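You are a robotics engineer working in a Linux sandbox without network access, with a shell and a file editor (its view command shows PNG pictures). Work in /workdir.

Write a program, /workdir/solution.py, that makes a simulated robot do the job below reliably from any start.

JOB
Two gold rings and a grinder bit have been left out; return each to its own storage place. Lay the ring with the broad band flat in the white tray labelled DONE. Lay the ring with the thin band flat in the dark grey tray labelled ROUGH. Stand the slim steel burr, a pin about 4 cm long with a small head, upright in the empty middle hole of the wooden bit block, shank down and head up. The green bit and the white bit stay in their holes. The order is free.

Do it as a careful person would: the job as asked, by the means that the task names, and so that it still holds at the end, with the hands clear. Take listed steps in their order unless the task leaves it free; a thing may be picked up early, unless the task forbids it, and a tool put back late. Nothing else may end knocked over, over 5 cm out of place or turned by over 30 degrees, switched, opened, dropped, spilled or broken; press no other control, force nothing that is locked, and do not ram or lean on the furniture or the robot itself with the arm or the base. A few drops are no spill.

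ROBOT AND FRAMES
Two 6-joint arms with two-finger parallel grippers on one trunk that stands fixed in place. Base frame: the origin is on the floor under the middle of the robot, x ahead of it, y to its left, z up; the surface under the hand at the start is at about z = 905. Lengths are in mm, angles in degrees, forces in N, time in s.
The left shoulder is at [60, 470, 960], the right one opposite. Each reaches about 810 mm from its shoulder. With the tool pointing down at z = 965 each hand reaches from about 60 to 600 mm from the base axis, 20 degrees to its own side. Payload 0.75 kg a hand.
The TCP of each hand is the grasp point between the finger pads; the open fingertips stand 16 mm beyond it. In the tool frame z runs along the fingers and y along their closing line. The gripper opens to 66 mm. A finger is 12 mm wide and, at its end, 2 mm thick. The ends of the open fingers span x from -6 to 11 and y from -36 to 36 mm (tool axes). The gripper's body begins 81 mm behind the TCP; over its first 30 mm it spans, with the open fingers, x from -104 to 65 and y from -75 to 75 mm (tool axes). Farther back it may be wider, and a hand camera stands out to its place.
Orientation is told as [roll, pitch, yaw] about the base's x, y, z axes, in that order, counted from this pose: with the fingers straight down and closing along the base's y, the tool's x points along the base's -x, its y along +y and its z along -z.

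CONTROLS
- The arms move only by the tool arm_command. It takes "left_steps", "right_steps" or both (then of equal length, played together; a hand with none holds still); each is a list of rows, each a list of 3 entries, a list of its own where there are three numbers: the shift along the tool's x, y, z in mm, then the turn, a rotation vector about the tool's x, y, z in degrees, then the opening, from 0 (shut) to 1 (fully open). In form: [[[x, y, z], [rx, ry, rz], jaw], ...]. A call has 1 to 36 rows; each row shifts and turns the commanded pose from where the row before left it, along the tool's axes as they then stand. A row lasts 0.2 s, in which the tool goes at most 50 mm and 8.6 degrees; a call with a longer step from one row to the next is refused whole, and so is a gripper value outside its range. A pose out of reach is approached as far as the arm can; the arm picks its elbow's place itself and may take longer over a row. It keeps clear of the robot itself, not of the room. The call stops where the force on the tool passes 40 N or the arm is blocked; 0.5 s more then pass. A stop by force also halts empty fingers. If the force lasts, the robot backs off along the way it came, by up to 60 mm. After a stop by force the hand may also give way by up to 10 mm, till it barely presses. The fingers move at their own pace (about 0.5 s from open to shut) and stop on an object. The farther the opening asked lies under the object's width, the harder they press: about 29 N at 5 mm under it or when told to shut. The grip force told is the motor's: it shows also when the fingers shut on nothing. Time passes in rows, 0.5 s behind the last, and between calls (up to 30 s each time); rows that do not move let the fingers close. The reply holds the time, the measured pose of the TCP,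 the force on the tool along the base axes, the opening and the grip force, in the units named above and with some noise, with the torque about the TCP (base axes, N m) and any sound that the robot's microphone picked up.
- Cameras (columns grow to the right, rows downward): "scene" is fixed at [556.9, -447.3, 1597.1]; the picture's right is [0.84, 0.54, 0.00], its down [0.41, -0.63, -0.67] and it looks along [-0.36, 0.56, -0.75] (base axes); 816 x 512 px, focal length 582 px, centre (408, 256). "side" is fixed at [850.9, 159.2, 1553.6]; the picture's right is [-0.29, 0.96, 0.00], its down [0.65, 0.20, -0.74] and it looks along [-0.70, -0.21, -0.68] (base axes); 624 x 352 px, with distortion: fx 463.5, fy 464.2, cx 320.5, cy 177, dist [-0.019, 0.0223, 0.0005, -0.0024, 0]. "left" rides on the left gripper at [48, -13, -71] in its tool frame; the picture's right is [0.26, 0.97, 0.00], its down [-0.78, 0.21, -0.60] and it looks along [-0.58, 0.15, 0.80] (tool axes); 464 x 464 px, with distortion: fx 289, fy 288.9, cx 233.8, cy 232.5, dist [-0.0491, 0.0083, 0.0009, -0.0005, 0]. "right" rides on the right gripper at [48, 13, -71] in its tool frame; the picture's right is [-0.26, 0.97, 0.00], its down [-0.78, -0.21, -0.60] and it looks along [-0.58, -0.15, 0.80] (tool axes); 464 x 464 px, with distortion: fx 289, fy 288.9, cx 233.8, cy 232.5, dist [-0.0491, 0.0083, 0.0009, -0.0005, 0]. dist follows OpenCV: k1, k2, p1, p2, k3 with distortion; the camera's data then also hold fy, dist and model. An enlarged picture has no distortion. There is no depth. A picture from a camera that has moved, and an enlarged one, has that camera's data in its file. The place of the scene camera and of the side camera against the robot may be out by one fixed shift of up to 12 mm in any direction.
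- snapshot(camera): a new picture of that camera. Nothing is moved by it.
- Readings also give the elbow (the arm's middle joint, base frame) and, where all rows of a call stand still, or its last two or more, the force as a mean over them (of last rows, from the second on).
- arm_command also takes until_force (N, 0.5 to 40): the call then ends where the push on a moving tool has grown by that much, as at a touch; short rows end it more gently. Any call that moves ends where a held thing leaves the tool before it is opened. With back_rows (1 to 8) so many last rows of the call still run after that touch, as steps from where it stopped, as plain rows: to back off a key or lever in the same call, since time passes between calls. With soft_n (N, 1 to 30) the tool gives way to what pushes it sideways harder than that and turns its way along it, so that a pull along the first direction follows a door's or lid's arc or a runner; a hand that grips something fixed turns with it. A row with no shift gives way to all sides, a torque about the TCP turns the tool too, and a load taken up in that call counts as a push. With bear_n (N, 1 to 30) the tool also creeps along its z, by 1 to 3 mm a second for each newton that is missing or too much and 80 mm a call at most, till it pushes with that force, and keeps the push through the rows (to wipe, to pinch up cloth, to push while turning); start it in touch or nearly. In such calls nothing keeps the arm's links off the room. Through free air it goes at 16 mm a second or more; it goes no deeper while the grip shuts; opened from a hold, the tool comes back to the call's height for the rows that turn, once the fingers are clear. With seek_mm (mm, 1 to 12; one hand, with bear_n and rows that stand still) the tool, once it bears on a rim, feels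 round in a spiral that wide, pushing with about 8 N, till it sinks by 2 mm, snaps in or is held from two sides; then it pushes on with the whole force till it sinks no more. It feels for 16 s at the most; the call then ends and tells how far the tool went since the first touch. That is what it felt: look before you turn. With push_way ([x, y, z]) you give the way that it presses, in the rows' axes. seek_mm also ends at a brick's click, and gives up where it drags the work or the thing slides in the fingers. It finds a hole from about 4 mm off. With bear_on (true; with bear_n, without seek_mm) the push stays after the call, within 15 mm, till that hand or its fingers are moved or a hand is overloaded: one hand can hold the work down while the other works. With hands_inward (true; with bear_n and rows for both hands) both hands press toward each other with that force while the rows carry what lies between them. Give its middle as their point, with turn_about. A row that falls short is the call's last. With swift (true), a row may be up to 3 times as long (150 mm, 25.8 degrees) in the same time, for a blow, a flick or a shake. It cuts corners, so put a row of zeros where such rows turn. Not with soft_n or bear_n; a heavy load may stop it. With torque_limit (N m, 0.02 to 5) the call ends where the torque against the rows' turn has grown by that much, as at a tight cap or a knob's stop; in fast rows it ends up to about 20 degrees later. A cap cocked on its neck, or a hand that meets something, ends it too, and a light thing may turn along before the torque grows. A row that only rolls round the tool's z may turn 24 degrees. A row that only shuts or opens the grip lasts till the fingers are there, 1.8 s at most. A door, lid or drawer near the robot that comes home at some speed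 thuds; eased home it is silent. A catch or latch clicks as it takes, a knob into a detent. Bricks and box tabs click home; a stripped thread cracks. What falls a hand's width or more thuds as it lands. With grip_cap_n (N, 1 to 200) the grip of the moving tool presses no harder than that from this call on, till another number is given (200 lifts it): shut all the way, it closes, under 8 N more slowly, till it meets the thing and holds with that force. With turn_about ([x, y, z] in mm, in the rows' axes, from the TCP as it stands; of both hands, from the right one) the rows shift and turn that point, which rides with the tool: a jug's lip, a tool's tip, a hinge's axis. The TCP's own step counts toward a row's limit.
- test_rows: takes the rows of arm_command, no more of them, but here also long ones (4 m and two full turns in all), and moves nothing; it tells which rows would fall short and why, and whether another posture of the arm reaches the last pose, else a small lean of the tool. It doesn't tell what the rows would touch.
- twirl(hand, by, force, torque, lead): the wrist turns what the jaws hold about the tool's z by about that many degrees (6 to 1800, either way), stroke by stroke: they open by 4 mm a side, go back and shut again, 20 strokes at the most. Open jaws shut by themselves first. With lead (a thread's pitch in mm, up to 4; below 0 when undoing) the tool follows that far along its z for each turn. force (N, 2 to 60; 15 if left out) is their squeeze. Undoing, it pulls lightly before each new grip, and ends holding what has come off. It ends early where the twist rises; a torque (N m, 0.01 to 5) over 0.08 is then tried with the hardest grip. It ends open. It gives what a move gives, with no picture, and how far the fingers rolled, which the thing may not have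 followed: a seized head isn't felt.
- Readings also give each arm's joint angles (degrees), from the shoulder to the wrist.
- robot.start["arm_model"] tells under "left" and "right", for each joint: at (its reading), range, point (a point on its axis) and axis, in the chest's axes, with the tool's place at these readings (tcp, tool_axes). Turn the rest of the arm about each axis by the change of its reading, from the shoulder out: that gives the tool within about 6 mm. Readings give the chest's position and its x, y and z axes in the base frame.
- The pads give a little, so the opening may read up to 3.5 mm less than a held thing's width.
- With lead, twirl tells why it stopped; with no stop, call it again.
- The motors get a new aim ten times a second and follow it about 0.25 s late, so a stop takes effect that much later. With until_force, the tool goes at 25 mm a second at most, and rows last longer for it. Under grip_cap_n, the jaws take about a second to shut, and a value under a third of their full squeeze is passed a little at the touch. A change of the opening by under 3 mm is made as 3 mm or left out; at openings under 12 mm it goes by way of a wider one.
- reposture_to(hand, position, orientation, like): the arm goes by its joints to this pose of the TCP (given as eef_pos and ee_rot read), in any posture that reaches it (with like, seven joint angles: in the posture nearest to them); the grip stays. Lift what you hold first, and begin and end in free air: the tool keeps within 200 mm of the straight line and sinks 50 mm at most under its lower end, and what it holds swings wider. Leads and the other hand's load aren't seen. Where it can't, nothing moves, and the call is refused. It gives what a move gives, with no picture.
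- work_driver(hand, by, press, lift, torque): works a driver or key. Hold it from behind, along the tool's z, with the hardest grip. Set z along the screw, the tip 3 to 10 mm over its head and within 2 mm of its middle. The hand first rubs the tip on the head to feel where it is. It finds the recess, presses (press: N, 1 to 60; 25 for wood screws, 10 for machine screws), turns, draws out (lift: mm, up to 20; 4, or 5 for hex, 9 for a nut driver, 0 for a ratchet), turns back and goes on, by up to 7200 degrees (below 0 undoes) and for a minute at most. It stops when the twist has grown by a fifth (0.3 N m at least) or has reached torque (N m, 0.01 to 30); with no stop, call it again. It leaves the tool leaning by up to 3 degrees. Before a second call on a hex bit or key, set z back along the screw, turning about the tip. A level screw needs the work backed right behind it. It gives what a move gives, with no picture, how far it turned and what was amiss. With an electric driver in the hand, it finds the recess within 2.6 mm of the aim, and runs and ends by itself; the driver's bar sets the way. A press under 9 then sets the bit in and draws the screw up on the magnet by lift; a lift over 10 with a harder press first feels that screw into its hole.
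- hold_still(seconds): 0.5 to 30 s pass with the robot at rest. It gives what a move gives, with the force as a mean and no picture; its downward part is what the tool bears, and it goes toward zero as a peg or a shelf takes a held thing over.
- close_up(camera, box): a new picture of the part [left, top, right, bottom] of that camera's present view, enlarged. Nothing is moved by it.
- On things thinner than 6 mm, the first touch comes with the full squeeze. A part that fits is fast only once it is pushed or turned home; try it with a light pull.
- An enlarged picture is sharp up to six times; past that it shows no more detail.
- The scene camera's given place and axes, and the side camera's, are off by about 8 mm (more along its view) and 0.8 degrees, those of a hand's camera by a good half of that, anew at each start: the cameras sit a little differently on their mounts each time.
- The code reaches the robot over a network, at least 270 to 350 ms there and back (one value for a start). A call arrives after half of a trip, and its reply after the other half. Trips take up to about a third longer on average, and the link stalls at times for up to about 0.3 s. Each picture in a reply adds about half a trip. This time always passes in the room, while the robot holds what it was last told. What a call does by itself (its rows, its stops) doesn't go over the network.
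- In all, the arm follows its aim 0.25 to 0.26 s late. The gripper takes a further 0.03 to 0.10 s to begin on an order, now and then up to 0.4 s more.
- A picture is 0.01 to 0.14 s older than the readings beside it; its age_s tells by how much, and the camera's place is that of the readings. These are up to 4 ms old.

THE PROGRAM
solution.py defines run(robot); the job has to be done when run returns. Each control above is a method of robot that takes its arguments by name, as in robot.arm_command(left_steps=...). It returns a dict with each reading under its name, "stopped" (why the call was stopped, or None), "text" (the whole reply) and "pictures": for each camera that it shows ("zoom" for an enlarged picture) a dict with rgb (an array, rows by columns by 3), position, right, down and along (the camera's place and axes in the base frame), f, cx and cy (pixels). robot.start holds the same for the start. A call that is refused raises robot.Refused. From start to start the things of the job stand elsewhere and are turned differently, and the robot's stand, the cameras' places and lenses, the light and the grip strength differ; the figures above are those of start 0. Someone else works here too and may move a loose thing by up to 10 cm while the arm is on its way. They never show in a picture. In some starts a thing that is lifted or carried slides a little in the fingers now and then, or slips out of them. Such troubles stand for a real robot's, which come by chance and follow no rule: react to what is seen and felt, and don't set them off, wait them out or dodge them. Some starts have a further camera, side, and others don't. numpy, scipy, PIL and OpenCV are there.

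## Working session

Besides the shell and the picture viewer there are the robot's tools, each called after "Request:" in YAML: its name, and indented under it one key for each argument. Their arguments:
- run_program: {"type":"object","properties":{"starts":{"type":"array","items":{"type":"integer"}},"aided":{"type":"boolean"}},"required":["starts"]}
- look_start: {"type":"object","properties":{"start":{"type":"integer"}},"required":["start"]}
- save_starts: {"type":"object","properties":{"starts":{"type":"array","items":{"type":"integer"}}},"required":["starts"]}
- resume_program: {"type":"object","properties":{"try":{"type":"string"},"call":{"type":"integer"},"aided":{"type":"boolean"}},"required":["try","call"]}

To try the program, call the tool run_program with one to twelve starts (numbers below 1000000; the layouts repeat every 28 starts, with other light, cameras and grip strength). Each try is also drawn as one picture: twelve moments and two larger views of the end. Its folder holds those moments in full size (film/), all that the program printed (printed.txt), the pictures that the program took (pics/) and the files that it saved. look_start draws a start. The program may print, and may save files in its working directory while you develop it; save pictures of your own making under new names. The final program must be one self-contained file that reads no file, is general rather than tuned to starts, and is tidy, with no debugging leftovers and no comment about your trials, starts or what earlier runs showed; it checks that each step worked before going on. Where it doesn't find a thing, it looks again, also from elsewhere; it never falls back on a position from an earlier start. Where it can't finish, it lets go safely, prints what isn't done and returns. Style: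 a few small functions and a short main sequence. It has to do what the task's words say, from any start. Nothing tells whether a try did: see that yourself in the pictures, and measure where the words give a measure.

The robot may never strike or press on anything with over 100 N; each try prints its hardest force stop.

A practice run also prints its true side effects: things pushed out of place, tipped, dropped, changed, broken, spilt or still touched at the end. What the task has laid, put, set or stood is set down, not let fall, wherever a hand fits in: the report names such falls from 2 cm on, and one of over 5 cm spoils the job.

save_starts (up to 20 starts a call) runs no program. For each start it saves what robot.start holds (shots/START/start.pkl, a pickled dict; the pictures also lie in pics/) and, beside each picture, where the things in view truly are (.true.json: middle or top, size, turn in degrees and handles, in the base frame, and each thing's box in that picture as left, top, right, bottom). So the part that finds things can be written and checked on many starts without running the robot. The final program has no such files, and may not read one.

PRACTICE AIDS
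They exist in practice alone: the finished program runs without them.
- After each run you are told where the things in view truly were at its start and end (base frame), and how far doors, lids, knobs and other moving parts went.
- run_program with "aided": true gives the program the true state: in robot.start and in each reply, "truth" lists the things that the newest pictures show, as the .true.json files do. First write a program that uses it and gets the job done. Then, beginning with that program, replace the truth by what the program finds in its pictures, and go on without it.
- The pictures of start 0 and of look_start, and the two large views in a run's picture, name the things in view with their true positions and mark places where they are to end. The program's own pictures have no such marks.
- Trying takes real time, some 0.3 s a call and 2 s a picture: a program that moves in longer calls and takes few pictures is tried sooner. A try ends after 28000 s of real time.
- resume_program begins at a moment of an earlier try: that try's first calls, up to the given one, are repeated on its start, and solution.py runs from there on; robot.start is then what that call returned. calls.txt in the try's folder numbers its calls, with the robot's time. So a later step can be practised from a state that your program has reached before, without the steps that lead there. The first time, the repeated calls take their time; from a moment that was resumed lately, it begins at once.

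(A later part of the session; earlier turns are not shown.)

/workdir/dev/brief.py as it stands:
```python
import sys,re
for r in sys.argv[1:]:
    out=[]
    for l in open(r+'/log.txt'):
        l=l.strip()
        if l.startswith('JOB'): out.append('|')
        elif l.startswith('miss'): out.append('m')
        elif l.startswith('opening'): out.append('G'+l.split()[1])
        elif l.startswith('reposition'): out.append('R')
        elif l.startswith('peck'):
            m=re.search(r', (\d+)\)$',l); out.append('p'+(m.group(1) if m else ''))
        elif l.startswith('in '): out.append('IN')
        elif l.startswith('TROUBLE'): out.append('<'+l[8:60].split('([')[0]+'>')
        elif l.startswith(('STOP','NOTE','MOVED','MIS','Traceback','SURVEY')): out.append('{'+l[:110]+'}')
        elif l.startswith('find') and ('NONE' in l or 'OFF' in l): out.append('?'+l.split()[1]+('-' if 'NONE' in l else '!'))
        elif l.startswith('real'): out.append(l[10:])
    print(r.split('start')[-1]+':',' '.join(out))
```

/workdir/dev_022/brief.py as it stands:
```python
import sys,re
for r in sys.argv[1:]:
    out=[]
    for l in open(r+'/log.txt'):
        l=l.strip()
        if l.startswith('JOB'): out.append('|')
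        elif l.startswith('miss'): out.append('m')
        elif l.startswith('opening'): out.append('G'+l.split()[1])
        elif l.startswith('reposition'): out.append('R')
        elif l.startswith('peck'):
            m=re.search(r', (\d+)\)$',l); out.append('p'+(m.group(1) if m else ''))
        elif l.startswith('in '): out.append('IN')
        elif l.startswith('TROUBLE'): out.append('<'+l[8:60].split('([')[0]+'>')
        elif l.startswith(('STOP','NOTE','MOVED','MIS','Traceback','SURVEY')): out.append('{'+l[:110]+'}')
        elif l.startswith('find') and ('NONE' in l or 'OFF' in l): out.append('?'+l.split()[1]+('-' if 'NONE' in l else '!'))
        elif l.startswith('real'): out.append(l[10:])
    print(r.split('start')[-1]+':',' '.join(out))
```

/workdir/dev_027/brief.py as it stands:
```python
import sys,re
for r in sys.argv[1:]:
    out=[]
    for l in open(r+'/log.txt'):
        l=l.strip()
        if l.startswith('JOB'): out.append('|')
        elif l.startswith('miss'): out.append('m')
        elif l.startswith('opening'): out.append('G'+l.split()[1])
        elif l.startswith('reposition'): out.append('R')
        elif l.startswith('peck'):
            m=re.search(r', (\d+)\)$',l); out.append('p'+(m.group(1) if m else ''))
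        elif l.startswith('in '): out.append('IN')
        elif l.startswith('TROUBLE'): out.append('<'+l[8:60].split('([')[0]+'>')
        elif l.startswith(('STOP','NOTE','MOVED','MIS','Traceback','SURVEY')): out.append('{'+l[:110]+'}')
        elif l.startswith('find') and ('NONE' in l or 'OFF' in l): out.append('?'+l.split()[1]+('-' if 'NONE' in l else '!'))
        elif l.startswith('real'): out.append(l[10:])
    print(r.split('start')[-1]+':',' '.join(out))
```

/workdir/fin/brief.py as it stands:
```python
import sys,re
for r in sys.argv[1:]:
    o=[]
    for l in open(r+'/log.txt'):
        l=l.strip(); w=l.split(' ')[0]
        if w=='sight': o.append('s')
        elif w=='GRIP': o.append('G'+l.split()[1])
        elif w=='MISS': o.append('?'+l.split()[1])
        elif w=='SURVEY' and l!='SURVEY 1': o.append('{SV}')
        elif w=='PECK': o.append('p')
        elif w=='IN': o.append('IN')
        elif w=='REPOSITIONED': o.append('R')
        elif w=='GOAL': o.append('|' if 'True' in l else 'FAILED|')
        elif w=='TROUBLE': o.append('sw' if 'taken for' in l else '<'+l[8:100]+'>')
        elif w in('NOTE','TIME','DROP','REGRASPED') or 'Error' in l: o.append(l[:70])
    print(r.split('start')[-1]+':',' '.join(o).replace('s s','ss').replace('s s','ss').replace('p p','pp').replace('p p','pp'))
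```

Request:
run_program:
  starts: [1200,1217,1219,1220,1221,1222,1223,1224,1225,1226,1227,1242]
  aided: false

```text
start 1200: the program ran to its end; ended at 611 s after 354 calls; force stops 0; side effects: none; picture: runs/030_start1200/film.png
truly, at the start (base frame, mm): broad cast ring middle [305.0, 89.0, 908.0], turned -13.0 degrees; white ring tray top [418.0, 236.0, 908.0], turned -127.0 degrees; rough ring middle [393.0, 31.0, 907.0], turned 79.0 degrees; grey ring tray top [462.0, 49.0, 908.0], turned -85.0 degrees; steel burr bit middle [389.0, -50.0, 908.0], turned 90.0 degrees; bit block middle hole top [496.0, -103.0, 915.0], turned -99.0 degrees; white ring tray middle [418.0, 236.0, 913.0], turned -127.0 degrees; white felt bob middle [491.0, -133.0, 935.0], turned -99.0 degrees; green rubber point middle [499.0, -74.0, 936.0], turned -99.0 degrees; grey ring tray middle [462.0, 49.0, 913.0], turned -85.0 degrees; wooden bit block middle [496.0, -103.0, 915.0], turned -99.0 degrees; wooden ring stick middle [568.0, 110.0, 916.0], turned 94.0 degrees; blow gun trigger middle [572.0, -163.0, 914.0], turned to -0.0 degrees (shut 0.0, open 14.0); blue blow gun middle [596.0, -135.0, 914.0], turned 90.0 degrees; yellow polishing cloth middle [652.0, 252.0, 906.0], its own corners [[740.0, 168.0, 906.0], [736.0, 335.0, 907.0], [569.0, 333.0, 908.0], [572.0, 167.0, 906.0]], 100% lying open; red rouge bar middle [650.0, 40.0, 916.0], turned 100.0 degrees
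truly, at the end (base frame, mm): broad cast ring middle [415.0, 237.0, 912.0], turned 12.0 degrees; white ring tray top [417.0, 232.0, 908.0], turned -127.0 degrees; rough ring middle [458.0, 54.0, 911.0], turned 37.0 degrees; grey ring tray top [460.0, 47.0, 908.0], turned -84.0 degrees; steel burr bit middle [495.0, -102.0, 934.0], turned 38.0 degrees; bit block middle hole top [495.0, -103.0, 915.0], turned -99.0 degrees; white ring tray middle [417.0, 232.0, 913.0], turned -127.0 degrees; white felt bob middle [491.0, -132.0, 935.0], turned -99.0 degrees; red air cock middle [608.0, -470.0, 967.0], turned to 90.0 degrees (shut 0.0, open 90.0); wooden bit block middle [495.0, -103.0, 915.0], turned -99.0 degrees; bench scale tare button middle [584.0, 575.0, 924.0], slid to -0.0 (shut 0.0, open 2.0); green rubber point middle [499.0, -74.0, 936.0], turned -99.0 degrees; blow gun trigger middle [572.0, -163.0, 914.0], turned to -0.0 degrees (shut 0.0, open 14.0); grey ring tray middle [460.0, 47.0, 913.0], turned -84.0 degrees; blue blow gun middle [596.0, -135.0, 914.0], turned 90.0 degrees; cotton polishing mop middle [610.0, -656.0, 1020.0], turned to 0.0 degrees (shut 0.0, open 360.0)
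truly, parts that move: blow gun trigger turns from 0 (shut) to 14 (open) degrees: -0 at the start, -0 to -0 on the way, -0 at the end; bench scale tare button slides from 0 (shut) to 2 (open) mm: -0 at the start, -0 to -0 on the way, -0 at the end; red air cock turns from 0 (shut) to 90 (open) degrees: 90 at the start, 90 to 90 on the way, 90 at the end; cotton polishing mop turns from 0 (shut) to 360 (open) degrees: 0 at the start, 0 to 0 on the way, 0 at the end; press ram slides from 0 (shut) to 42 (open) mm: 0 at the start, 0 to 0 on the way, 0 at the end
Note: what was taken for the white tray is the grey tray.
Note: what was taken for the broad ring is the thin ring.

start 1217: the program ran to its end; ended at 505 s after 285 calls; force stops 0; side effects: none; picture: runs/030_start1217/film.png
truly, at the start (base frame, mm): broad cast ring middle [323.0, 107.0, 908.0], turned 80.0 degrees; white ring tray top [394.0, 267.0, 908.0], turned 153.0 degrees; rough ring middle [272.0, -48.0, 907.0], turned 133.0 degrees; grey ring tray top [391.0, 2.0, 908.0], turned -85.0 degrees; steel burr bit middle [339.0, -100.0, 908.0], turned 90.0 degrees; bit block middle hole top [395.0, -288.0, 915.0], turned -41.0 degrees; grey ring tray middle [391.0, 2.0, 913.0], turned -85.0 degrees; white ring tray middle [394.0, 267.0, 913.0], turned 153.0 degrees; wooden bit block middle [395.0, -288.0, 915.0], turned -41.0 degrees; white felt bob middle [418.0, -307.0, 935.0], turned -41.0 degrees; wooden ring stick middle [518.0, 60.0, 916.0], turned 94.0 degrees; blow gun trigger middle [522.0, -213.0, 914.0], turned to -0.0 degrees (shut 0.0, open 14.0); blue blow gun middle [546.0, -185.0, 914.0], turned 90.0 degrees; red rouge bar middle [600.0, -10.0, 916.0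], turned 100.0 degrees; yellow polishing cloth middle [602.0, 203.0, 906.0], its own corners [[690.0, 118.0, 906.0], [686.0, 286.0, 907.0], [519.0, 284.0, 908.0], [522.0, 117.0, 906.0]], 100% lying open
truly, at the end (base frame, mm): broad cast ring middle [392.0, 265.0, 912.0], turned 103.0 degrees; white ring tray top [392.0, 263.0, 908.0], turned 153.0 degrees; rough ring middle [389.0, 0.0, 911.0], turned 155.0 degrees; grey ring tray top [389.0, 1.0, 908.0], turned -85.0 degrees; steel burr bit middle [396.0, -290.0, 934.0], turned -161.0 degrees; bit block middle hole top [396.0, -288.0, 915.0], turned -41.0 degrees; green rubber point middle [373.0, -270.0, 935.0], turned -41.0 degrees; white felt bob middle [418.0, -308.0, 935.0], turned -41.0 degrees; wooden bit block middle [396.0, -288.0, 915.0], turned -41.0 degrees; white ring tray middle [392.0, 263.0, 913.0], turned 153.0 degrees; bench scale tare button middle [534.0, 525.0, 924.0], slid to -0.0 (shut 0.0, open 2.0); red air cock middle [558.0, -520.0, 967.0], turned to 90.0 degrees (shut 0.0, open 90.0); blow gun trigger middle [522.0, -213.0, 914.0], turned to -0.0 degrees (shut 0.0, open 14.0); blue blow gun middle [546.0, -185.0, 914.0], turned 90.0 degrees; blue blow gun hose middle [618.0, -298.0, 910.0]; yellow polishing cloth middle [602.0, 203.0, 906.0], its own corners [[690.0, 118.0, 906.0], [686.0, 286.0, 907.0], [519.0, 284.0, 908.0], [522.0, 117.0, 906.0]], 100% lying open
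truly, parts that move: blow gun trigger turns from 0 (shut) to 14 (open) degrees: -0 at the start, -0 to -0 on the way, -0 at the end; red air cock turns from 0 (shut) to 90 (open) degrees: 90 at the start, 90 to 90 on the way, 90 at the end; bench scale tare button slides from 0 (shut) to 2 (open) mm: -0 at the start, -0 to -0 on the way, -0 at the end; press ram slides from 0 (shut) to 42 (open) mm: 0 at the start, 0 to 0 on the way, 0 at the end
Note: what was taken for the white tray is the grey tray.

start 1219: the program ran to its end; ended at 473 s after 266 calls; force stops 0; side effects: none; picture: runs/030_start1219/film.png
truly, at the start (base frame, mm): broad cast ring middle [245.0, 136.0, 908.0], turned 37.0 degrees; white ring tray top [356.0, 177.0, 908.0], turned 41.0 degrees; rough ring middle [231.0, 41.0, 907.0], turned -134.0 degrees; grey ring tray top [361.0, -5.0, 908.0], turned -55.0 degrees; steel burr bit middle [339.0, -150.0, 908.0], turned 90.0 degrees; bit block middle hole top [396.0, -266.0, 915.0], turned -177.0 degrees; white felt bob middle [366.0, -267.0, 935.0], turned -177.0 degrees; white ring tray middle [356.0, 177.0, 913.0], turned 41.0 degrees; grey ring tray middle [361.0, -5.0, 913.0], turned -55.0 degrees; green rubber point middle [425.0, -264.0, 936.0], turned -177.0 degrees; wooden bit block middle [396.0, -266.0, 915.0], turned -177.0 degrees; blow gun trigger middle [522.0, -263.0, 914.0], turned to -0.0 degrees (shut 0.0, open 14.0); wooden ring stick middle [518.0, 10.0, 916.0], turned 94.0 degrees; blue blow gun middle [546.0, -235.0, 914.0], turned 90.0 degrees; red rouge bar middle [600.0, -60.0, 916.0], turned 100.0 degrees; yellow polishing cloth middle [602.0, 153.0, 906.0], its own corners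 [[690.0, 68.0, 906.0], [686.0, 236.0, 907.0], [519.0, 234.0, 908.0], [522.0, 67.0, 906.0]], 100% lying open
truly, at the end (base frame, mm): broad cast ring middle [353.0, 179.0, 912.0], turned 51.0 degrees; white ring tray top [357.0, 179.0, 908.0], turned 41.0 degrees; rough ring middle [365.0, -12.0, 911.0], turned -155.0 degrees; grey ring tray top [364.0, -7.0, 908.0], turned -55.0 degrees; steel burr bit middle [395.0, -266.0, 934.0], turned -115.0 degrees; bit block middle hole top [395.0, -266.0, 915.0], turned -178.0 degrees; white felt bob middle [365.0, -267.0, 935.0], turned -178.0 degrees; wooden bit block middle [395.0, -266.0, 915.0], turned -178.0 degrees; green rubber point middle [424.0, -263.0, 935.0], turned -177.0 degrees; white ring tray middle [357.0, 179.0, 913.0], turned 41.0 degrees; bench scale tare button middle [534.0, 475.0, 924.0], slid to -0.0 (shut 0.0, open 2.0); blow gun trigger middle [522.0, -263.0, 914.0], turned to -0.0 degrees (shut 0.0, open 14.0); blue blow gun middle [546.0, -235.0, 914.0], turned 90.0 degrees; red air cock middle [558.0, -570.0, 967.0], turned to 90.0 degrees (shut 0.0, open 90.0); lot card middle [380.0, 710.0, 905.0], turned -94.0 degrees; blue blow gun hose middle [618.0, -348.0, 910.0]
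truly, parts that move: blow gun trigger turns from 0 (shut) to 14 (open) degrees: -0 at the start, -0 to -0 on the way, -0 at the end; red air cock turns from 0 (shut) to 90 (open) degrees: 90 at the start, 90 to 90 on the way, 90 at the end; bench scale tare button slides from 0 (shut) to 2 (open) mm: -0 at the start, -0 to -0 on the way, -0 at the end
Note: what was taken for the broad ring is the thin ring.

start 1220: the program ran to its end; ended at 470 s after 262 calls; force stops 0; side effects: none; picture: runs/030_start1220/film.png
truly, at the start (base frame, mm): broad cast ring middle [232.0, 188.0, 908.0], turned 24.0 degrees; white ring tray top [373.0, 153.0, 908.0], turned -88.0 degrees; rough ring middle [305.0, 71.0, 907.0], turned -60.0 degrees; grey ring tray top [400.0, -12.0, 908.0], turned -178.0 degrees; steel burr bit middle [339.0, -100.0, 908.0], turned 90.0 degrees; bit block middle hole top [412.0, -184.0, 915.0], turned -104.0 degrees; green rubber point middle [418.0, -156.0, 936.0], turned -104.0 degrees; white felt bob middle [405.0, -213.0, 935.0], turned -104.0 degrees; wooden bit block middle [412.0, -184.0, 915.0], turned -104.0 degrees; grey ring tray middle [400.0, -12.0, 913.0], turned -178.0 degrees; white ring tray middle [373.0, 153.0, 913.0], turned -88.0 degrees; blow gun trigger middle [522.0, -213.0, 914.0], turned to -0.0 degrees (shut 0.0, open 14.0); wooden ring stick middle [518.0, 60.0, 916.0], turned 94.0 degrees; blue blow gun middle [546.0, -185.0, 914.0], turned 90.0 degrees; red rouge bar middle [600.0, -10.0, 916.0], turned 100.0 degrees; steel ring peg middle [650.0, -100.0, 947.0], turned 90.0 degrees
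truly, at the end (base frame, mm): broad cast ring middle [367.0, 154.0, 912.0], turned 43.0 degrees; white ring tray top [370.0, 150.0, 908.0], turned -88.0 degrees; rough ring middle [399.0, -11.0, 911.0], turned 20.0 degrees; grey ring tray top [397.0, -13.0, 908.0], turned -178.0 degrees; steel burr bit middle [414.0, -182.0, 934.0], turned 14.0 degrees; bit block middle hole top [413.0, -183.0, 915.0], turned -104.0 degrees; white felt bob middle [405.0, -212.0, 935.0], turned -104.0 degrees; wooden bit block middle [413.0, -183.0, 915.0], turned -104.0 degrees; white ring tray middle [370.0, 150.0, 913.0], turned -88.0 degrees; green rubber point middle [419.0, -155.0, 936.0], turned -104.0 degrees; red air cock middle [558.0, -520.0, 967.0], turned to 90.0 degrees (shut 0.0, open 90.0); blow gun trigger middle [522.0, -213.0, 914.0], turned to -0.0 degrees (shut 0.0, open 14.0); blue blow gun middle [546.0, -185.0, 914.0], turned 90.0 degrees; blue blow gun hose middle [618.0, -298.0, 910.0]; yellow polishing cloth middle [602.0, 202.0, 906.0], its own corners [[690.0, 118.0, 906.0], [686.0, 285.0, 907.0], [519.0, 283.0, 908.0], [522.0, 117.0, 906.0]], 100% lying open; grey ring tray middle [397.0, -13.0, 913.0], turned -178.0 degrees
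truly, parts that move: blow gun trigger turns from 0 (shut) to 14 (open) degrees: -0 at the start, -0 to -0 on the way, -0 at the end; red air cock turns from 0 (shut) to 90 (open) degrees: 90 at the start, 90 to 90 on the way, 90 at the end; press ram slides from 0 (shut) to 42 (open) mm: 0 at the start, 0 to 0 on the way, 0 at the end; bench scale tare button slides from 0 (shut) to 2 (open) mm: -0 at the start, -0 to -0 on the way, -0 at the end
Note: what was taken for the white tray is the grey tray.
Note: what was taken for the broad ring is the thin ring.

start 1221: the program ran to its end; ended at 449 s after 256 calls; force stops 0; side effects: none; picture: runs/030_start1221/film.png
truly, at the start (base frame, mm): broad cast ring middle [303.0, 95.0, 908.0], turned -120.0 degrees; white ring tray top [341.0, 275.0, 908.0], turned 176.0 degrees; rough ring middle [247.0, -1.0, 907.0], turned -111.0 degrees; grey ring tray top [418.0, 57.0, 908.0], turned -97.0 degrees; steel burr bit middle [339.0, -100.0, 908.0], turned 90.0 degrees; bit block middle hole top [412.0, -195.0, 915.0], turned 149.0 degrees; white felt bob middle [386.0, -179.0, 935.0], turned 149.0 degrees; grey ring tray middle [418.0, 57.0, 913.0], turned -97.0 degrees; white ring tray middle [341.0, 275.0, 913.0], turned 176.0 degrees; green rubber point middle [437.0, -209.0, 936.0], turned 149.0 degrees; wooden bit block middle [412.0, -195.0, 915.0], turned 149.0 degrees; wooden ring stick middle [518.0, 60.0, 916.0], turned 94.0 degrees; blow gun trigger middle [522.0, -213.0, 914.0], turned to -0.0 degrees (shut 0.0, open 14.0); blue blow gun middle [546.0, -185.0, 914.0], turned 90.0 degrees; yellow polishing cloth middle [602.0, 202.0, 906.0], its own corners [[690.0,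 118.0, 906.0], [686.0, 285.0, 907.0], [519.0, 283.0, 908.0], [522.0, 117.0, 906.0]], 100% lying open; red rouge bar middle [600.0, -10.0, 916.0], turned 100.0 degrees
truly, at the end (base frame, mm): broad cast ring middle [339.0, 277.0, 912.0], turned -67.0 degrees; white ring tray top [343.0, 277.0, 908.0], turned 176.0 degrees; rough ring middle [401.0, 69.0, 911.0], turned -93.0 degrees; grey ring tray top [420.0, 59.0, 908.0], turned -97.0 degrees; steel burr bit middle [410.0, -195.0, 934.0], turned 147.0 degrees; bit block middle hole top [412.0, -195.0, 915.0], turned 149.0 degrees; white ring tray middle [343.0, 277.0, 913.0], turned 176.0 degrees; white felt bob middle [386.0, -179.0, 935.0], turned 149.0 degrees; green rubber point middle [436.0, -211.0, 936.0], turned 149.0 degrees; wooden bit block middle [412.0, -195.0, 915.0], turned 149.0 degrees; red air cock middle [558.0, -520.0, 967.0], turned to 90.0 degrees (shut 0.0, open 90.0); blow gun trigger middle [522.0, -213.0, 914.0], turned to -0.0 degrees (shut 0.0, open 14.0); blue blow gun middle [546.0, -185.0, 914.0], turned 90.0 degrees; grey ring tray middle [420.0, 59.0, 913.0], turned -97.0 degrees; blue blow gun hose middle [618.0, -298.0, 910.0]; yellow polishing cloth middle [602.0, 202.0, 906.0], its own corners [[690.0, 118.0, 906.0], [686.0, 285.0, 907.0], [519.0, 283.0, 908.0], [522.0, 117.0, 906.0]], 100% lying open
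truly, parts that move: blow gun trigger turns from 0 (shut) to 14 (open) degrees: -0 at the start, -0 to -0 on the way, -0 at the end; red air cock turns from 0 (shut) to 90 (open) degrees: 90 at the start, 90 to 90 on the way, 90 at the end; bench scale tare button slides from 0 (shut) to 2 (open) mm: -0 at the start, -0 to -0 on the way, -0 at the end
Note: what was taken for the white tray is the grey tray.

start 1222: the program ran to its end; ended at 551 s after 311 calls; force stops 0; side effects: none; picture: runs/030_start1222/film.png
truly, at the start (base frame, mm): broad cast ring middle [283.0, 177.0, 908.0], turned -172.0 degrees; white ring tray top [379.0, 300.0, 908.0], turned 0.0 degrees; rough ring middle [323.0, 0.0, 907.0], turned -171.0 degrees; grey ring tray top [440.0, 50.0, 908.0], turned 90.0 degrees; steel burr bit middle [339.0, -50.0, 908.0], turned 90.0 degrees; bit block middle hole top [412.0, -240.0, 915.0], turned -59.0 degrees; green rubber point middle [396.0, -216.0, 936.0], turned -59.0 degrees; white ring tray middle [379.0, 300.0, 913.0], turned 0.0 degrees; grey ring tray middle [440.0, 50.0, 913.0], turned 90.0 degrees; wooden bit block middle [412.0, -240.0, 915.0], turned -59.0 degrees; white felt bob middle [427.0, -266.0, 935.0], turned -59.0 degrees; wooden ring stick middle [518.0, 110.0, 916.0], turned 94.0 degrees; blow gun trigger middle [522.0, -163.0, 914.0], turned to -0.0 degrees (shut 0.0, open 14.0); blue blow gun middle [546.0, -135.0, 914.0], turned 90.0 degrees; yellow polishing cloth middle [602.0, 252.0, 906.0], its own corners [[690.0, 168.0, 906.0], [686.0, 335.0, 907.0], [519.0, 333.0, 908.0], [522.0, 167.0, 906.0]], 100% lying open; red rouge bar middle [600.0, 40.0, 916.0], turned 100.0 degrees
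truly, at the end (base frame, mm): broad cast ring middle [372.0, 297.0, 912.0], turned -156.0 degrees; white ring tray top [378.0, 296.0, 908.0], turned 0.0 degrees; rough ring middle [439.0, 50.0, 911.0], turned -160.0 degrees; grey ring tray top [440.0, 50.0, 908.0], turned 90.0 degrees; steel burr bit middle [411.0, -239.0, 934.0], turned 72.0 degrees; bit block middle hole top [411.0, -241.0, 915.0], turned -59.0 degrees; white ring tray middle [378.0, 296.0, 913.0], turned 0.0 degrees; white felt bob middle [426.0, -266.0, 935.0], turned -59.0 degrees; green rubber point middle [395.0, -216.0, 936.0], turned -59.0 degrees; wooden bit block middle [411.0, -241.0, 915.0], turned -59.0 degrees; red air cock middle [558.0, -470.0, 967.0], turned to 90.0 degrees (shut 0.0, open 90.0); bench scale tare button middle [534.0, 575.0, 924.0], slid to -0.0 (shut 0.0, open 2.0); blow gun trigger middle [522.0, -163.0, 914.0], turned to -0.0 degrees (shut 0.0, open 14.0); blue blow gun middle [546.0, -135.0, 914.0], turned 90.0 degrees; vice jaw middle [232.0, -770.0, 975.0], slid to -0.0 (shut 0.0, open 80.0); cotton polishing mop middle [560.0, -656.0, 1020.0], turned to 0.0 degrees (shut 0.0, open 360.0)
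truly, parts that move: blow gun trigger turns from 0 (shut) to 14 (open) degrees: -0 at the start, -0 to -0 on the way, -0 at the end; red air cock turns from 0 (shut) to 90 (open) degrees: 90 at the start, 90 to 90 on the way, 90 at the end; vice jaw slides from 0 (shut) to 80 (open) mm: -0 at the start, -0 to -0 on the way, -0 at the end; bench scale tare button slides from 0 (shut) to 2 (open) mm: -0 at the start, -0 to -0 on the way, -0 at the end; cotton polishing mop turns from 0 (shut) to 360 (open) degrees: 0 at the start, 0 to 0 on the way, 0 at the end
Note: what was taken for the broad ring is the thin ring.
Note: the thin ring was not gripped.

start 1223: the program ran to its end; ended at 534 s after 294 calls; force stops 0; side effects: none; picture: runs/030_start1223/film.png
truly, at the start (base frame, mm): broad cast ring middle [264.0, 71.0, 908.0], turned 50.0 degrees; white ring tray top [415.0, 244.0, 908.0], turned -81.0 degrees; rough ring middle [286.0, -13.0, 907.0], turned -45.0 degrees; grey ring tray top [407.0, -18.0, 908.0], turned -173.0 degrees; steel burr bit middle [339.0, -100.0, 908.0], turned 90.0 degrees; bit block middle hole top [424.0, -252.0, 915.0], turned -91.0 degrees; green rubber point middle [424.0, -223.0, 936.0], turned -91.0 degrees; grey ring tray middle [407.0, -18.0, 913.0], turned -173.0 degrees; white felt bob middle [424.0, -282.0, 935.0], turned -91.0 degrees; wooden bit block middle [424.0, -252.0, 915.0], turned -91.0 degrees; white ring tray middle [415.0, 244.0, 913.0], turned -81.0 degrees; wooden ring stick middle [518.0, 60.0, 916.0], turned 94.0 degrees; blow gun trigger middle [522.0, -213.0, 914.0], turned to -0.0 degrees (shut 0.0, open 14.0); blue blow gun middle [546.0, -185.0, 914.0], turned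 90.0 degrees; red rouge bar middle [600.0, -10.0, 916.0], turned 100.0 degrees; yellow polishing cloth middle [602.0, 203.0, 906.0], its own corners [[690.0, 118.0, 906.0], [686.0, 286.0, 907.0], [519.0, 284.0, 908.0], [522.0, 117.0, 906.0]], 100% lying open
truly, at the end (base frame, mm): broad cast ring middle [410.0, 241.0, 912.0], turned 79.0 degrees; white ring tray top [414.0, 242.0, 908.0], turned -81.0 degrees; rough ring middle [405.0, -15.0, 911.0], turned -53.0 degrees; grey ring tray top [407.0, -19.0, 908.0], turned -173.0 degrees; steel burr bit middle [424.0, -252.0, 934.0], turned 137.0 degrees; bit block middle hole top [424.0, -252.0, 915.0], turned -91.0 degrees; white felt bob middle [423.0, -282.0, 935.0], turned -91.0 degrees; green rubber point middle [424.0, -223.0, 936.0], turned -91.0 degrees; wooden bit block middle [424.0, -252.0, 915.0], turned -91.0 degrees; white ring tray middle [414.0, 242.0, 913.0], turned -81.0 degrees; red air cock middle [558.0, -520.0, 967.0], turned to 90.0 degrees (shut 0.0, open 90.0); blow gun trigger middle [522.0, -213.0, 914.0], turned to -0.0 degrees (shut 0.0, open 14.0); blue blow gun middle [546.0, -185.0, 914.0], turned 90.0 degrees; blue blow gun hose middle [618.0, -298.0, 910.0]; yellow polishing cloth middle [602.0, 203.0, 906.0], its own corners [[690.0, 118.0, 906.0], [686.0, 286.0, 907.0], [519.0, 284.0, 908.0], [522.0, 117.0, 906.0]], 100% lying open; grey ring tray middle [407.0, -19.0, 913.0], turned -173.0 degrees
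truly, parts that move: blow gun trigger turns from 0 (shut) to 14 (open) degrees: -0 at the start, -0 to -0 on the way, -0 at the end; red air cock turns from 0 (shut) to 90 (open) degrees: 90 at the start, 90 to 90 on the way, 90 at the end; press ram slides from 0 (shut) to 42 (open) mm: 0 at the start, 0 to 0 on the way, 0 at the end
Note: what was taken for the white tray is the grey tray.
Note: what was taken for the broad ring is the thin ring.

start 1224: the program ran to its end; ended at 494 s after 274 calls; force stops 0; side effects: none; picture: runs/030_start1224/film.png
truly, at the start (base frame, mm): broad cast ring middle [313.0, 169.0, 908.0], turned 75.0 degrees; white ring tray top [425.0, 340.0, 908.0], turned -58.0 degrees; rough ring middle [330.0, 21.0, 907.0], turned 22.0 degrees; grey ring tray top [461.0, 84.0, 908.0], turned 0.0 degrees; steel burr bit middle [389.0, -50.0, 908.0], turned 90.0 degrees; bit block middle hole top [408.0, -138.0, 915.0], turned 118.0 degrees; white felt bob middle [394.0, -112.0, 935.0], turned 118.0 degrees; green rubber point middle [423.0, -163.0, 936.0], turned 118.0 degrees; wooden bit block middle [408.0, -138.0, 915.0], turned 118.0 degrees; grey ring tray middle [461.0, 84.0, 913.0], turned 0.0 degrees; white ring tray middle [425.0, 340.0, 913.0], turned -58.0 degrees; wooden ring stick middle [568.0, 110.0, 916.0], turned 94.0 degrees; blow gun trigger middle [572.0, -163.0, 914.0], turned to -0.0 degrees (shut 0.0, open 14.0); blue blow gun middle [596.0, -135.0, 914.0], turned 90.0 degrees; yellow polishing cloth middle [652.0, 252.0, 906.0], its own corners [[740.0, 168.0, 906.0], [736.0, 335.0, 907.0], [569.0, 333.0, 908.0], [572.0, 167.0, 906.0]], 100% lying open; red rouge bar middle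 [650.0, 40.0, 916.0], turned 100.0 degrees
truly, at the end (base frame, mm): broad cast ring middle [423.0, 341.0, 912.0], turned 117.0 degrees; white ring tray top [424.0, 338.0, 908.0], turned -57.0 degrees; rough ring middle [457.0, 82.0, 911.0], turned 37.0 degrees; grey ring tray top [458.0, 80.0, 908.0], turned 0.0 degrees; steel burr bit middle [409.0, -138.0, 934.0], turned 37.0 degrees; bit block middle hole top [408.0, -137.0, 915.0], turned 118.0 degrees; white ring tray middle [424.0, 338.0, 913.0], turned -57.0 degrees; green rubber point middle [423.0, -162.0, 936.0], turned 118.0 degrees; wooden bit block middle [408.0, -137.0, 915.0], turned 118.0 degrees; white felt bob middle [394.0, -111.0, 935.0], turned 118.0 degrees; red air cock middle [608.0, -470.0, 967.0], turned to 90.0 degrees (shut 0.0, open 90.0); grey ring tray middle [458.0, 80.0, 913.0], turned 0.0 degrees; vice jaw middle [282.0, -770.0, 975.0], slid to -0.0 (shut 0.0, open 80.0); bench scale tare button middle [584.0, 575.0, 924.0], slid to -0.0 (shut 0.0, open 2.0); blow gun trigger middle [572.0, -163.0, 914.0], turned to -0.0 degrees (shut 0.0, open 14.0); vice screw bar middle [207.0, -770.0, 951.0], turned to -0.0 degrees (shut 0.0, open 200.0)
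truly, parts that move: blow gun trigger turns from 0 (shut) to 14 (open) degrees: -0 at the start, -0 to -0 on the way, -0 at the end; red air cock turns from 0 (shut) to 90 (open) degrees: 90 at the start, 90 to 90 on the way, 90 at the end; vice jaw slides from 0 (shut) to 80 (open) mm: -0 at the start, -0 to -0 on the way, -0 at the end; vice screw bar turns from 0 (shut) to 200 (open) degrees: -0 at the start, -0 to -0 on the way, -0 at the end; bench scale tare button slides from 0 (shut) to 2 (open) mm: -0 at the start, -0 to -0 on the way, -0 at the end; press ram slides from 0 (shut) to 42 (open) mm: 0 at the start, 0 to 0 on the way, 0 at the end
Note: what was taken for the white tray is the grey tray.
Note: what was taken for the broad ring is the thin ring.

start 1225: the program ran to its end; ended at 412 s after 221 calls; force stops 0; side effects: none; picture: runs/030_start1225/film.png
truly, at the start (base frame, mm): broad cast ring middle [357.0, 114.0, 908.0], turned 63.0 degrees; white ring tray top [449.0, 196.0, 908.0], turned 177.0 degrees; rough ring middle [309.0, -63.0, 907.0], turned -166.0 degrees; grey ring tray top [431.0, -37.0, 908.0], turned 137.0 degrees; steel burr bit middle [389.0, -150.0, 908.0], turned 90.0 degrees; bit block middle hole top [513.0, -332.0, 915.0], turned -129.0 degrees; grey ring tray middle [431.0, -37.0, 913.0], turned 137.0 degrees; white ring tray middle [449.0, 196.0, 913.0], turned 177.0 degrees; wooden ring stick middle [568.0, 10.0, 916.0], turned 94.0 degrees; green rubber point middle [530.0, -309.0, 936.0], turned -129.0 degrees; white felt bob middle [494.0, -355.0, 935.0], turned -129.0 degrees; wooden bit block middle [513.0, -332.0, 915.0], turned -129.0 degrees; blow gun trigger middle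 [572.0, -263.0, 914.0], turned to -0.0 degrees (shut 0.0, open 14.0); blue blow gun middle [596.0, -235.0, 914.0], turned 90.0 degrees; yellow polishing cloth middle [652.0, 153.0, 906.0], its own corners [[740.0, 68.0, 906.0], [736.0, 236.0, 907.0], [569.0, 234.0, 908.0], [572.0, 67.0, 906.0]], 100% lying open; red rouge bar middle [650.0, -60.0, 916.0], turned 100.0 degrees
truly, at the end (base frame, mm): broad cast ring middle [445.0, 191.0, 912.0], turned 75.0 degrees; white ring tray top [447.0, 194.0, 908.0], turned 177.0 degrees; rough ring middle [426.0, -32.0, 911.0], turned -176.0 degrees; grey ring tray top [428.0, -34.0, 908.0], turned 137.0 degrees; steel burr bit middle [514.0, -331.0, 934.0], turned 127.0 degrees; bit block middle hole top [514.0, -332.0, 915.0], turned -129.0 degrees; white felt bob middle [495.0, -356.0, 935.0], turned -129.0 degrees; wooden bit block middle [514.0, -332.0, 915.0], turned -129.0 degrees; green rubber point middle [531.0, -309.0, 936.0], turned -129.0 degrees; white ring tray middle [447.0, 194.0, 913.0], turned 177.0 degrees; bench scale tare button middle [584.0, 475.0, 924.0], slid to -0.0 (shut 0.0, open 2.0); blow gun trigger middle [572.0, -263.0, 914.0], turned to -0.0 degrees (shut 0.0, open 14.0); blue blow gun middle [596.0, -235.0, 914.0], turned 90.0 degrees; lot card middle [430.0, 710.0, 905.0], turned -94.0 degrees; red air cock middle [608.0, -570.0, 967.0], turned to 90.0 degrees (shut 0.0, open 90.0); grey ring tray middle [428.0, -34.0, 913.0], turned 137.0 degrees
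truly, parts that move: blow gun trigger turns from 0 (shut) to 14 (open) degrees: -0 at the start, -0 to -0 on the way, -0 at the end; red air cock turns from 0 (shut) to 90 (open) degrees: 90 at the start, 90 to 90 on the way, 90 at the end; bench scale tare button slides from 0 (shut) to 2 (open) mm: -0 at the start, -0 to -0 on the way, -0 at the end; press ram slides from 0 (shut) to 42 (open) mm: 0 at the start, 0 to 0 on the way, 0 at the end
Note: what was taken for the white tray is the grey tray.
Note: what was taken for the broad ring is the thin ring.

start 1226: the program ran to its end; ended at 539 s after 319 calls; force stops 0; side effects: none; picture: runs/030_start1226/film.png
truly, at the start (base frame, mm): broad cast ring middle [281.0, 279.0, 908.0], turned -155.0 degrees; white ring tray top [401.0, 339.0, 908.0], turned 0.0 degrees; rough ring middle [303.0, 71.0, 907.0], turned 60.0 degrees; grey ring tray top [440.0, 50.0, 908.0], turned 90.0 degrees; steel burr bit middle [339.0, -50.0, 908.0], turned 90.0 degrees; bit block middle hole top [350.0, -212.0, 915.0], turned -74.0 degrees; white ring tray middle [401.0, 339.0, 913.0], turned 0.0 degrees; red air cock middle [558.0, -470.0, 967.0], turned to 90.0 degrees (shut 0.0, open 90.0); white felt bob middle [358.0, -241.0, 935.0], turned -74.0 degrees; grey ring tray middle [440.0, 50.0, 913.0], turned 90.0 degrees; cotton polishing mop middle [560.0, -656.0, 1020.0], turned to 0.0 degrees (shut 0.0, open 360.0); wooden ring stick middle [518.0, 110.0, 916.0], turned 94.0 degrees; vice jaw middle [232.0, -770.0, 975.0], slid to -0.0 (shut 0.0, open 80.0); wooden bit block middle [350.0, -212.0, 915.0], turned -74.0 degrees; green rubber point middle [341.0, -184.0, 936.0], turned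 -74.0 degrees; vice screw bar middle [157.0, -770.0, 951.0], turned to -0.0 degrees (shut 0.0, open 200.0)
truly, at the end (base frame, mm): broad cast ring middle [395.0, 345.0, 912.0], turned -132.0 degrees; white ring tray top [403.0, 342.0, 908.0], turned 0.0 degrees; rough ring middle [436.0, 66.0, 911.0], turned 74.0 degrees; grey ring tray top [437.0, 47.0, 908.0], turned 90.0 degrees; steel burr bit middle [351.0, -212.0, 934.0], turned 44.0 degrees; bit block middle hole top [351.0, -212.0, 915.0], turned -74.0 degrees; white felt bob middle [359.0, -241.0, 935.0], turned -74.0 degrees; white ring tray middle [403.0, 342.0, 913.0], turned 0.0 degrees; wooden bit block middle [351.0, -212.0, 915.0], turned -74.0 degrees; green rubber point middle [342.0, -184.0, 936.0], turned -74.0 degrees; red air cock middle [558.0, -470.0, 967.0], turned to 90.0 degrees (shut 0.0, open 90.0); blow gun trigger middle [522.0, -163.0, 914.0], turned to -0.0 degrees (shut 0.0, open 14.0); blue blow gun middle [546.0, -135.0, 914.0], turned 90.0 degrees; vice jaw middle [232.0, -770.0, 975.0], slid to -0.0 (shut 0.0, open 80.0); cotton polishing mop middle [560.0, -656.0, 1020.0], turned to 0.0 degrees (shut 0.0, open 360.0); yellow polishing cloth middle [602.0, 252.0, 906.0], its own corners [[690.0, 168.0, 906.0], [686.0, 335.0, 907.0], [519.0, 333.0, 908.0], [522.0, 167.0, 906.0]], 100% lying open
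truly, parts that move: red air cock turns from 0 (shut) to 90 (open) degrees: 90 at the start, 90 to 90 on the way, 90 at the end; cotton polishing mop turns from 0 (shut) to 360 (open) degrees: 0 at the start, 0 to 0 on the way, 0 at the end; vice jaw slides from 0 (shut) to 80 (open) mm: -0 at the start, -0 to -0 on the way, -0 at the end; vice screw bar turns from 0 (shut) to 200 (open) degrees: -0 at the start, -0 to -0 on the way, -0 at the end; blow gun trigger turns from 0 (shut) to 14 (open) degrees: -0 at the start, -0 to -0 on the way, -0 at the end; press ram slides from 0 (shut) to 42 (open) mm: 0 at the start, 0 to 0 on the way, 0 at the end; bench scale tare button slides from 0 (shut) to 2 (open) mm: -0 at the start, -0 to -0 on the way, -0 at the end
Note: what was taken for the broad ring is the thin ring.

start 1227: the program ran to its end; ended at 510 s after 283 calls; force stops 0; side effects: none; picture: runs/030_start1227/film.png
truly, at the start (base frame, mm): broad cast ring middle [316.0, 227.0, 908.0], turned 122.0 degrees; white ring tray top [417.0, 336.0, 908.0], turned 5.0 degrees; rough ring middle [252.0, 54.0, 907.0], turned -12.0 degrees; grey ring tray top [399.0, 75.0, 908.0], turned 91.0 degrees; steel burr bit middle [339.0, -50.0, 908.0], turned 90.0 degrees; bit block middle hole top [430.0, -209.0, 915.0], turned 87.0 degrees; white felt bob middle [432.0, -179.0, 935.0], turned 87.0 degrees; grey ring tray middle [399.0, 75.0, 913.0], turned 91.0 degrees; green rubber point middle [429.0, -238.0, 936.0], turned 87.0 degrees; wooden bit block middle [430.0, -209.0, 915.0], turned 87.0 degrees; white ring tray middle [417.0, 336.0, 913.0], turned 5.0 degrees; blow gun trigger middle [522.0, -163.0, 914.0], turned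 to -0.0 degrees (shut 0.0, open 14.0); wooden ring stick middle [518.0, 110.0, 916.0], turned 94.0 degrees; blue blow gun middle [546.0, -135.0, 914.0], turned 90.0 degrees; yellow polishing cloth middle [602.0, 252.0, 906.0], its own corners [[690.0, 168.0, 906.0], [686.0, 335.0, 907.0], [519.0, 333.0, 908.0], [522.0, 167.0, 906.0]], 100% lying open; red rouge bar middle [600.0, 40.0, 916.0], turned 100.0 degrees
truly, at the end (base frame, mm): broad cast ring middle [418.0, 333.0, 912.0], turned 156.0 degrees; white ring tray top [417.0, 336.0, 908.0], turned 5.0 degrees; rough ring middle [397.0, 69.0, 911.0], turned -8.0 degrees; grey ring tray top [395.0, 71.0, 908.0], turned 91.0 degrees; steel burr bit middle [432.0, -207.0, 934.0], turned 120.0 degrees; bit block middle hole top [431.0, -209.0, 915.0], turned 87.0 degrees; white ring tray middle [417.0, 336.0, 913.0], turned 5.0 degrees; green rubber point middle [430.0, -237.0, 936.0], turned 87.0 degrees; wooden bit block middle [431.0, -209.0, 915.0], turned 87.0 degrees; white felt bob middle [433.0, -179.0, 935.0], turned 87.0 degrees; red air cock middle [558.0, -470.0, 967.0], turned to 90.0 degrees (shut 0.0, open 90.0); bench scale tare button middle [534.0, 575.0, 924.0], slid to -0.0 (shut 0.0, open 2.0); blow gun trigger middle [522.0, -163.0, 914.0], turned to -0.0 degrees (shut 0.0, open 14.0); grey ring tray middle [395.0, 71.0, 913.0], turned 91.0 degrees; blue blow gun middle [546.0, -135.0, 914.0], turned 90.0 degrees; vice jaw middle [232.0, -770.0, 975.0], slid to -0.0 (shut 0.0, open 80.0)
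truly, parts that move: blow gun trigger turns from 0 (shut) to 14 (open) degrees: -0 at the start, -0 to -0 on the way, -0 at the end; red air cock turns from 0 (shut) to 90 (open) degrees: 90 at the start, 90 to 90 on the way, 90 at the end; vice jaw slides from 0 (shut) to 80 (open) mm: -0 at the start, -0 to -0 on the way, -0 at the end; bench scale tare button slides from 0 (shut) to 2 (open) mm: -0 at the start, -0 to -0 on the way, -0 at the end; press ram slides from 0 (shut) to 42 (open) mm: 0 at the start, 0 to 0 on the way, 0 at the end
Note: what was taken for the broad ring is the thin ring.

start 1242: the program ran to its end; ended at 433 s after 238 calls; force stops 0; side effects: none; picture: runs/030_start1242/film.png
truly, at the start (base frame, mm): broad cast ring middle [292.0, 137.0, 908.0], turned 7.0 degrees; white ring tray top [426.0, 277.0, 908.0], turned 29.0 degrees; rough ring middle [321.0, 15.0, 907.0], turned 98.0 degrees; grey ring tray top [402.0, 11.0, 908.0], turned 76.0 degrees; steel burr bit middle [339.0, -100.0, 908.0], turned 90.0 degrees; bit block middle hole top [308.0, -213.0, 915.0], turned 73.0 degrees; white felt bob middle [317.0, -184.0, 935.0], turned 73.0 degrees; green rubber point middle [300.0, -241.0, 936.0], turned 73.0 degrees; wooden bit block middle [308.0, -213.0, 915.0], turned 73.0 degrees; white ring tray middle [426.0, 277.0, 913.0], turned 29.0 degrees; grey ring tray middle [402.0, 11.0, 913.0], turned 76.0 degrees; wooden ring stick middle [518.0, 60.0, 916.0], turned 94.0 degrees; blow gun trigger middle [522.0, -213.0, 914.0], turned to -0.0 degrees (shut 0.0, open 14.0); yellow polishing cloth middle [602.0, 203.0, 906.0], its own corners [[690.0, 118.0, 906.0], [686.0, 286.0, 907.0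], [519.0, 284.0, 908.0], [522.0, 117.0, 906.0]], 100% lying open; blue blow gun middle [546.0, -185.0, 914.0], turned 90.0 degrees; red rouge bar middle [600.0, -10.0, 916.0], turned 100.0 degrees
truly, at the end (base frame, mm): broad cast ring middle [423.0, 275.0, 912.0], turned 39.0 degrees; white ring tray top [424.0, 274.0, 908.0], turned 28.0 degrees; rough ring middle [407.0, 15.0, 911.0], turned 82.0 degrees; grey ring tray top [406.0, 13.0, 908.0], turned 75.0 degrees; steel burr bit middle [308.0, -212.0, 934.0], turned 49.0 degrees; bit block middle hole top [309.0, -214.0, 915.0], turned 73.0 degrees; green rubber point middle [301.0, -241.0, 936.0], turned 72.0 degrees; wooden bit block middle [309.0, -214.0, 915.0], turned 73.0 degrees; white felt bob middle [318.0, -185.0, 935.0], turned 73.0 degrees; white ring tray middle [424.0, 274.0, 913.0], turned 28.0 degrees; red air cock middle [558.0, -520.0, 967.0], turned to 90.0 degrees (shut 0.0, open 90.0); blow gun trigger middle [522.0, -213.0, 914.0], turned to -0.0 degrees (shut 0.0, open 14.0); blue blow gun middle [546.0, -185.0, 914.0], turned 90.0 degrees; blue blow gun hose middle [618.0, -298.0, 910.0]; yellow polishing cloth middle [602.0, 203.0, 906.0], its own corners [[690.0, 118.0, 906.0], [686.0, 286.0, 907.0], [519.0, 284.0, 908.0], [522.0, 117.0, 906.0]], 100% lying open; grey ring tray middle [406.0, 13.0, 913.0], turned 75.0 degrees
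truly, parts that move: blow gun trigger turns from 0 (shut) to 14 (open) degrees: -0 at the start, -0 to -0 on the way, -0 at the end; red air cock turns from 0 (shut) to 90 (open) degrees: 90 at the start, 90 to 90 on the way, 90 at the end; bench scale tare button slides from 0 (shut) to 2 (open) mm: -0 at the start, -0 to -0 on the way, -0 at the end; press ram slides from 0 (shut) to 42 (open) mm: 0 at the start, 0 to 0 on the way, 0 at the end
Note: what was taken for the white tray is the grey tray.
Note: what was taken for the broad ring is the thin ring.
```

```bash
cd /workdir; ls; ls runs | tail -5; python3 fin/brief.py runs/030* 2>&1 | head -150
```

```text
__pycache__
dev
dev_022
dev_027
fin
log.txt
out
pics
runs
shots
solution.py
start0
030_start1224
030_start1225
030_start1226
030_start1227
030_start1242
1200: sw sw ssss G18.7 | ss G20.5 | sss G1.5 R sssss G2.0 pppp IN | | | | TIME 1020 cpu 89
1217: sw ss G18.6 | ss G19.4 | ssss G1.9 R sss G1.5 pp IN | | | | TIME 887 cpu 85
1219: sw sss G20.1 | sss G19.5 | ssssss G1.7 pp IN | | | | TIME 834 cpu 82
1220: sw sw sss G20.2 | ss G20.2 | sss G1.9 R ss G1.9 p IN | | | | TIME 844 cpu 83
1221: sw ss G19.6 | ss G18.6 | ssss G1.3 pp IN | | | | TIME 827 cpu 79
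1222: sw ?burr sss G19.0 | ss G0.0 <the thin ring was not gripped> ss G20.0 | sssss G1.6 R ss G1.8 p IN | | | | TIME 952 cpu 96
1223: sw sw sss G20.0 | sss G20.2 | ssss G1.6 R ssss G1.8 p IN | | | | TIME 905 cpu 87
1224: sw sw sss G19.5 | ss G20.1 | sss G1.8 R sss G1.8 p IN | | | | TIME 901 cpu 87
1225: sw sw sss G20.1 | ss G18.5 | sss G1.4 p IN | | | | TIME 763 cpu 80
1226: sw sss G19.9 | sss G19.5 | sss G2.0 R ss G2.0 pppp IN | | | | TIME 944 cpu 87
1227: sw ss G18.6 | ss G18.6 | sss G1.9 R sss G1.9 pp IN | | | | TIME 926 cpu 84
1242: sw sw ssss G20.1 | ss G19.2 | ssss G1.9 p IN | | | | TIME 828 cpu 82
```

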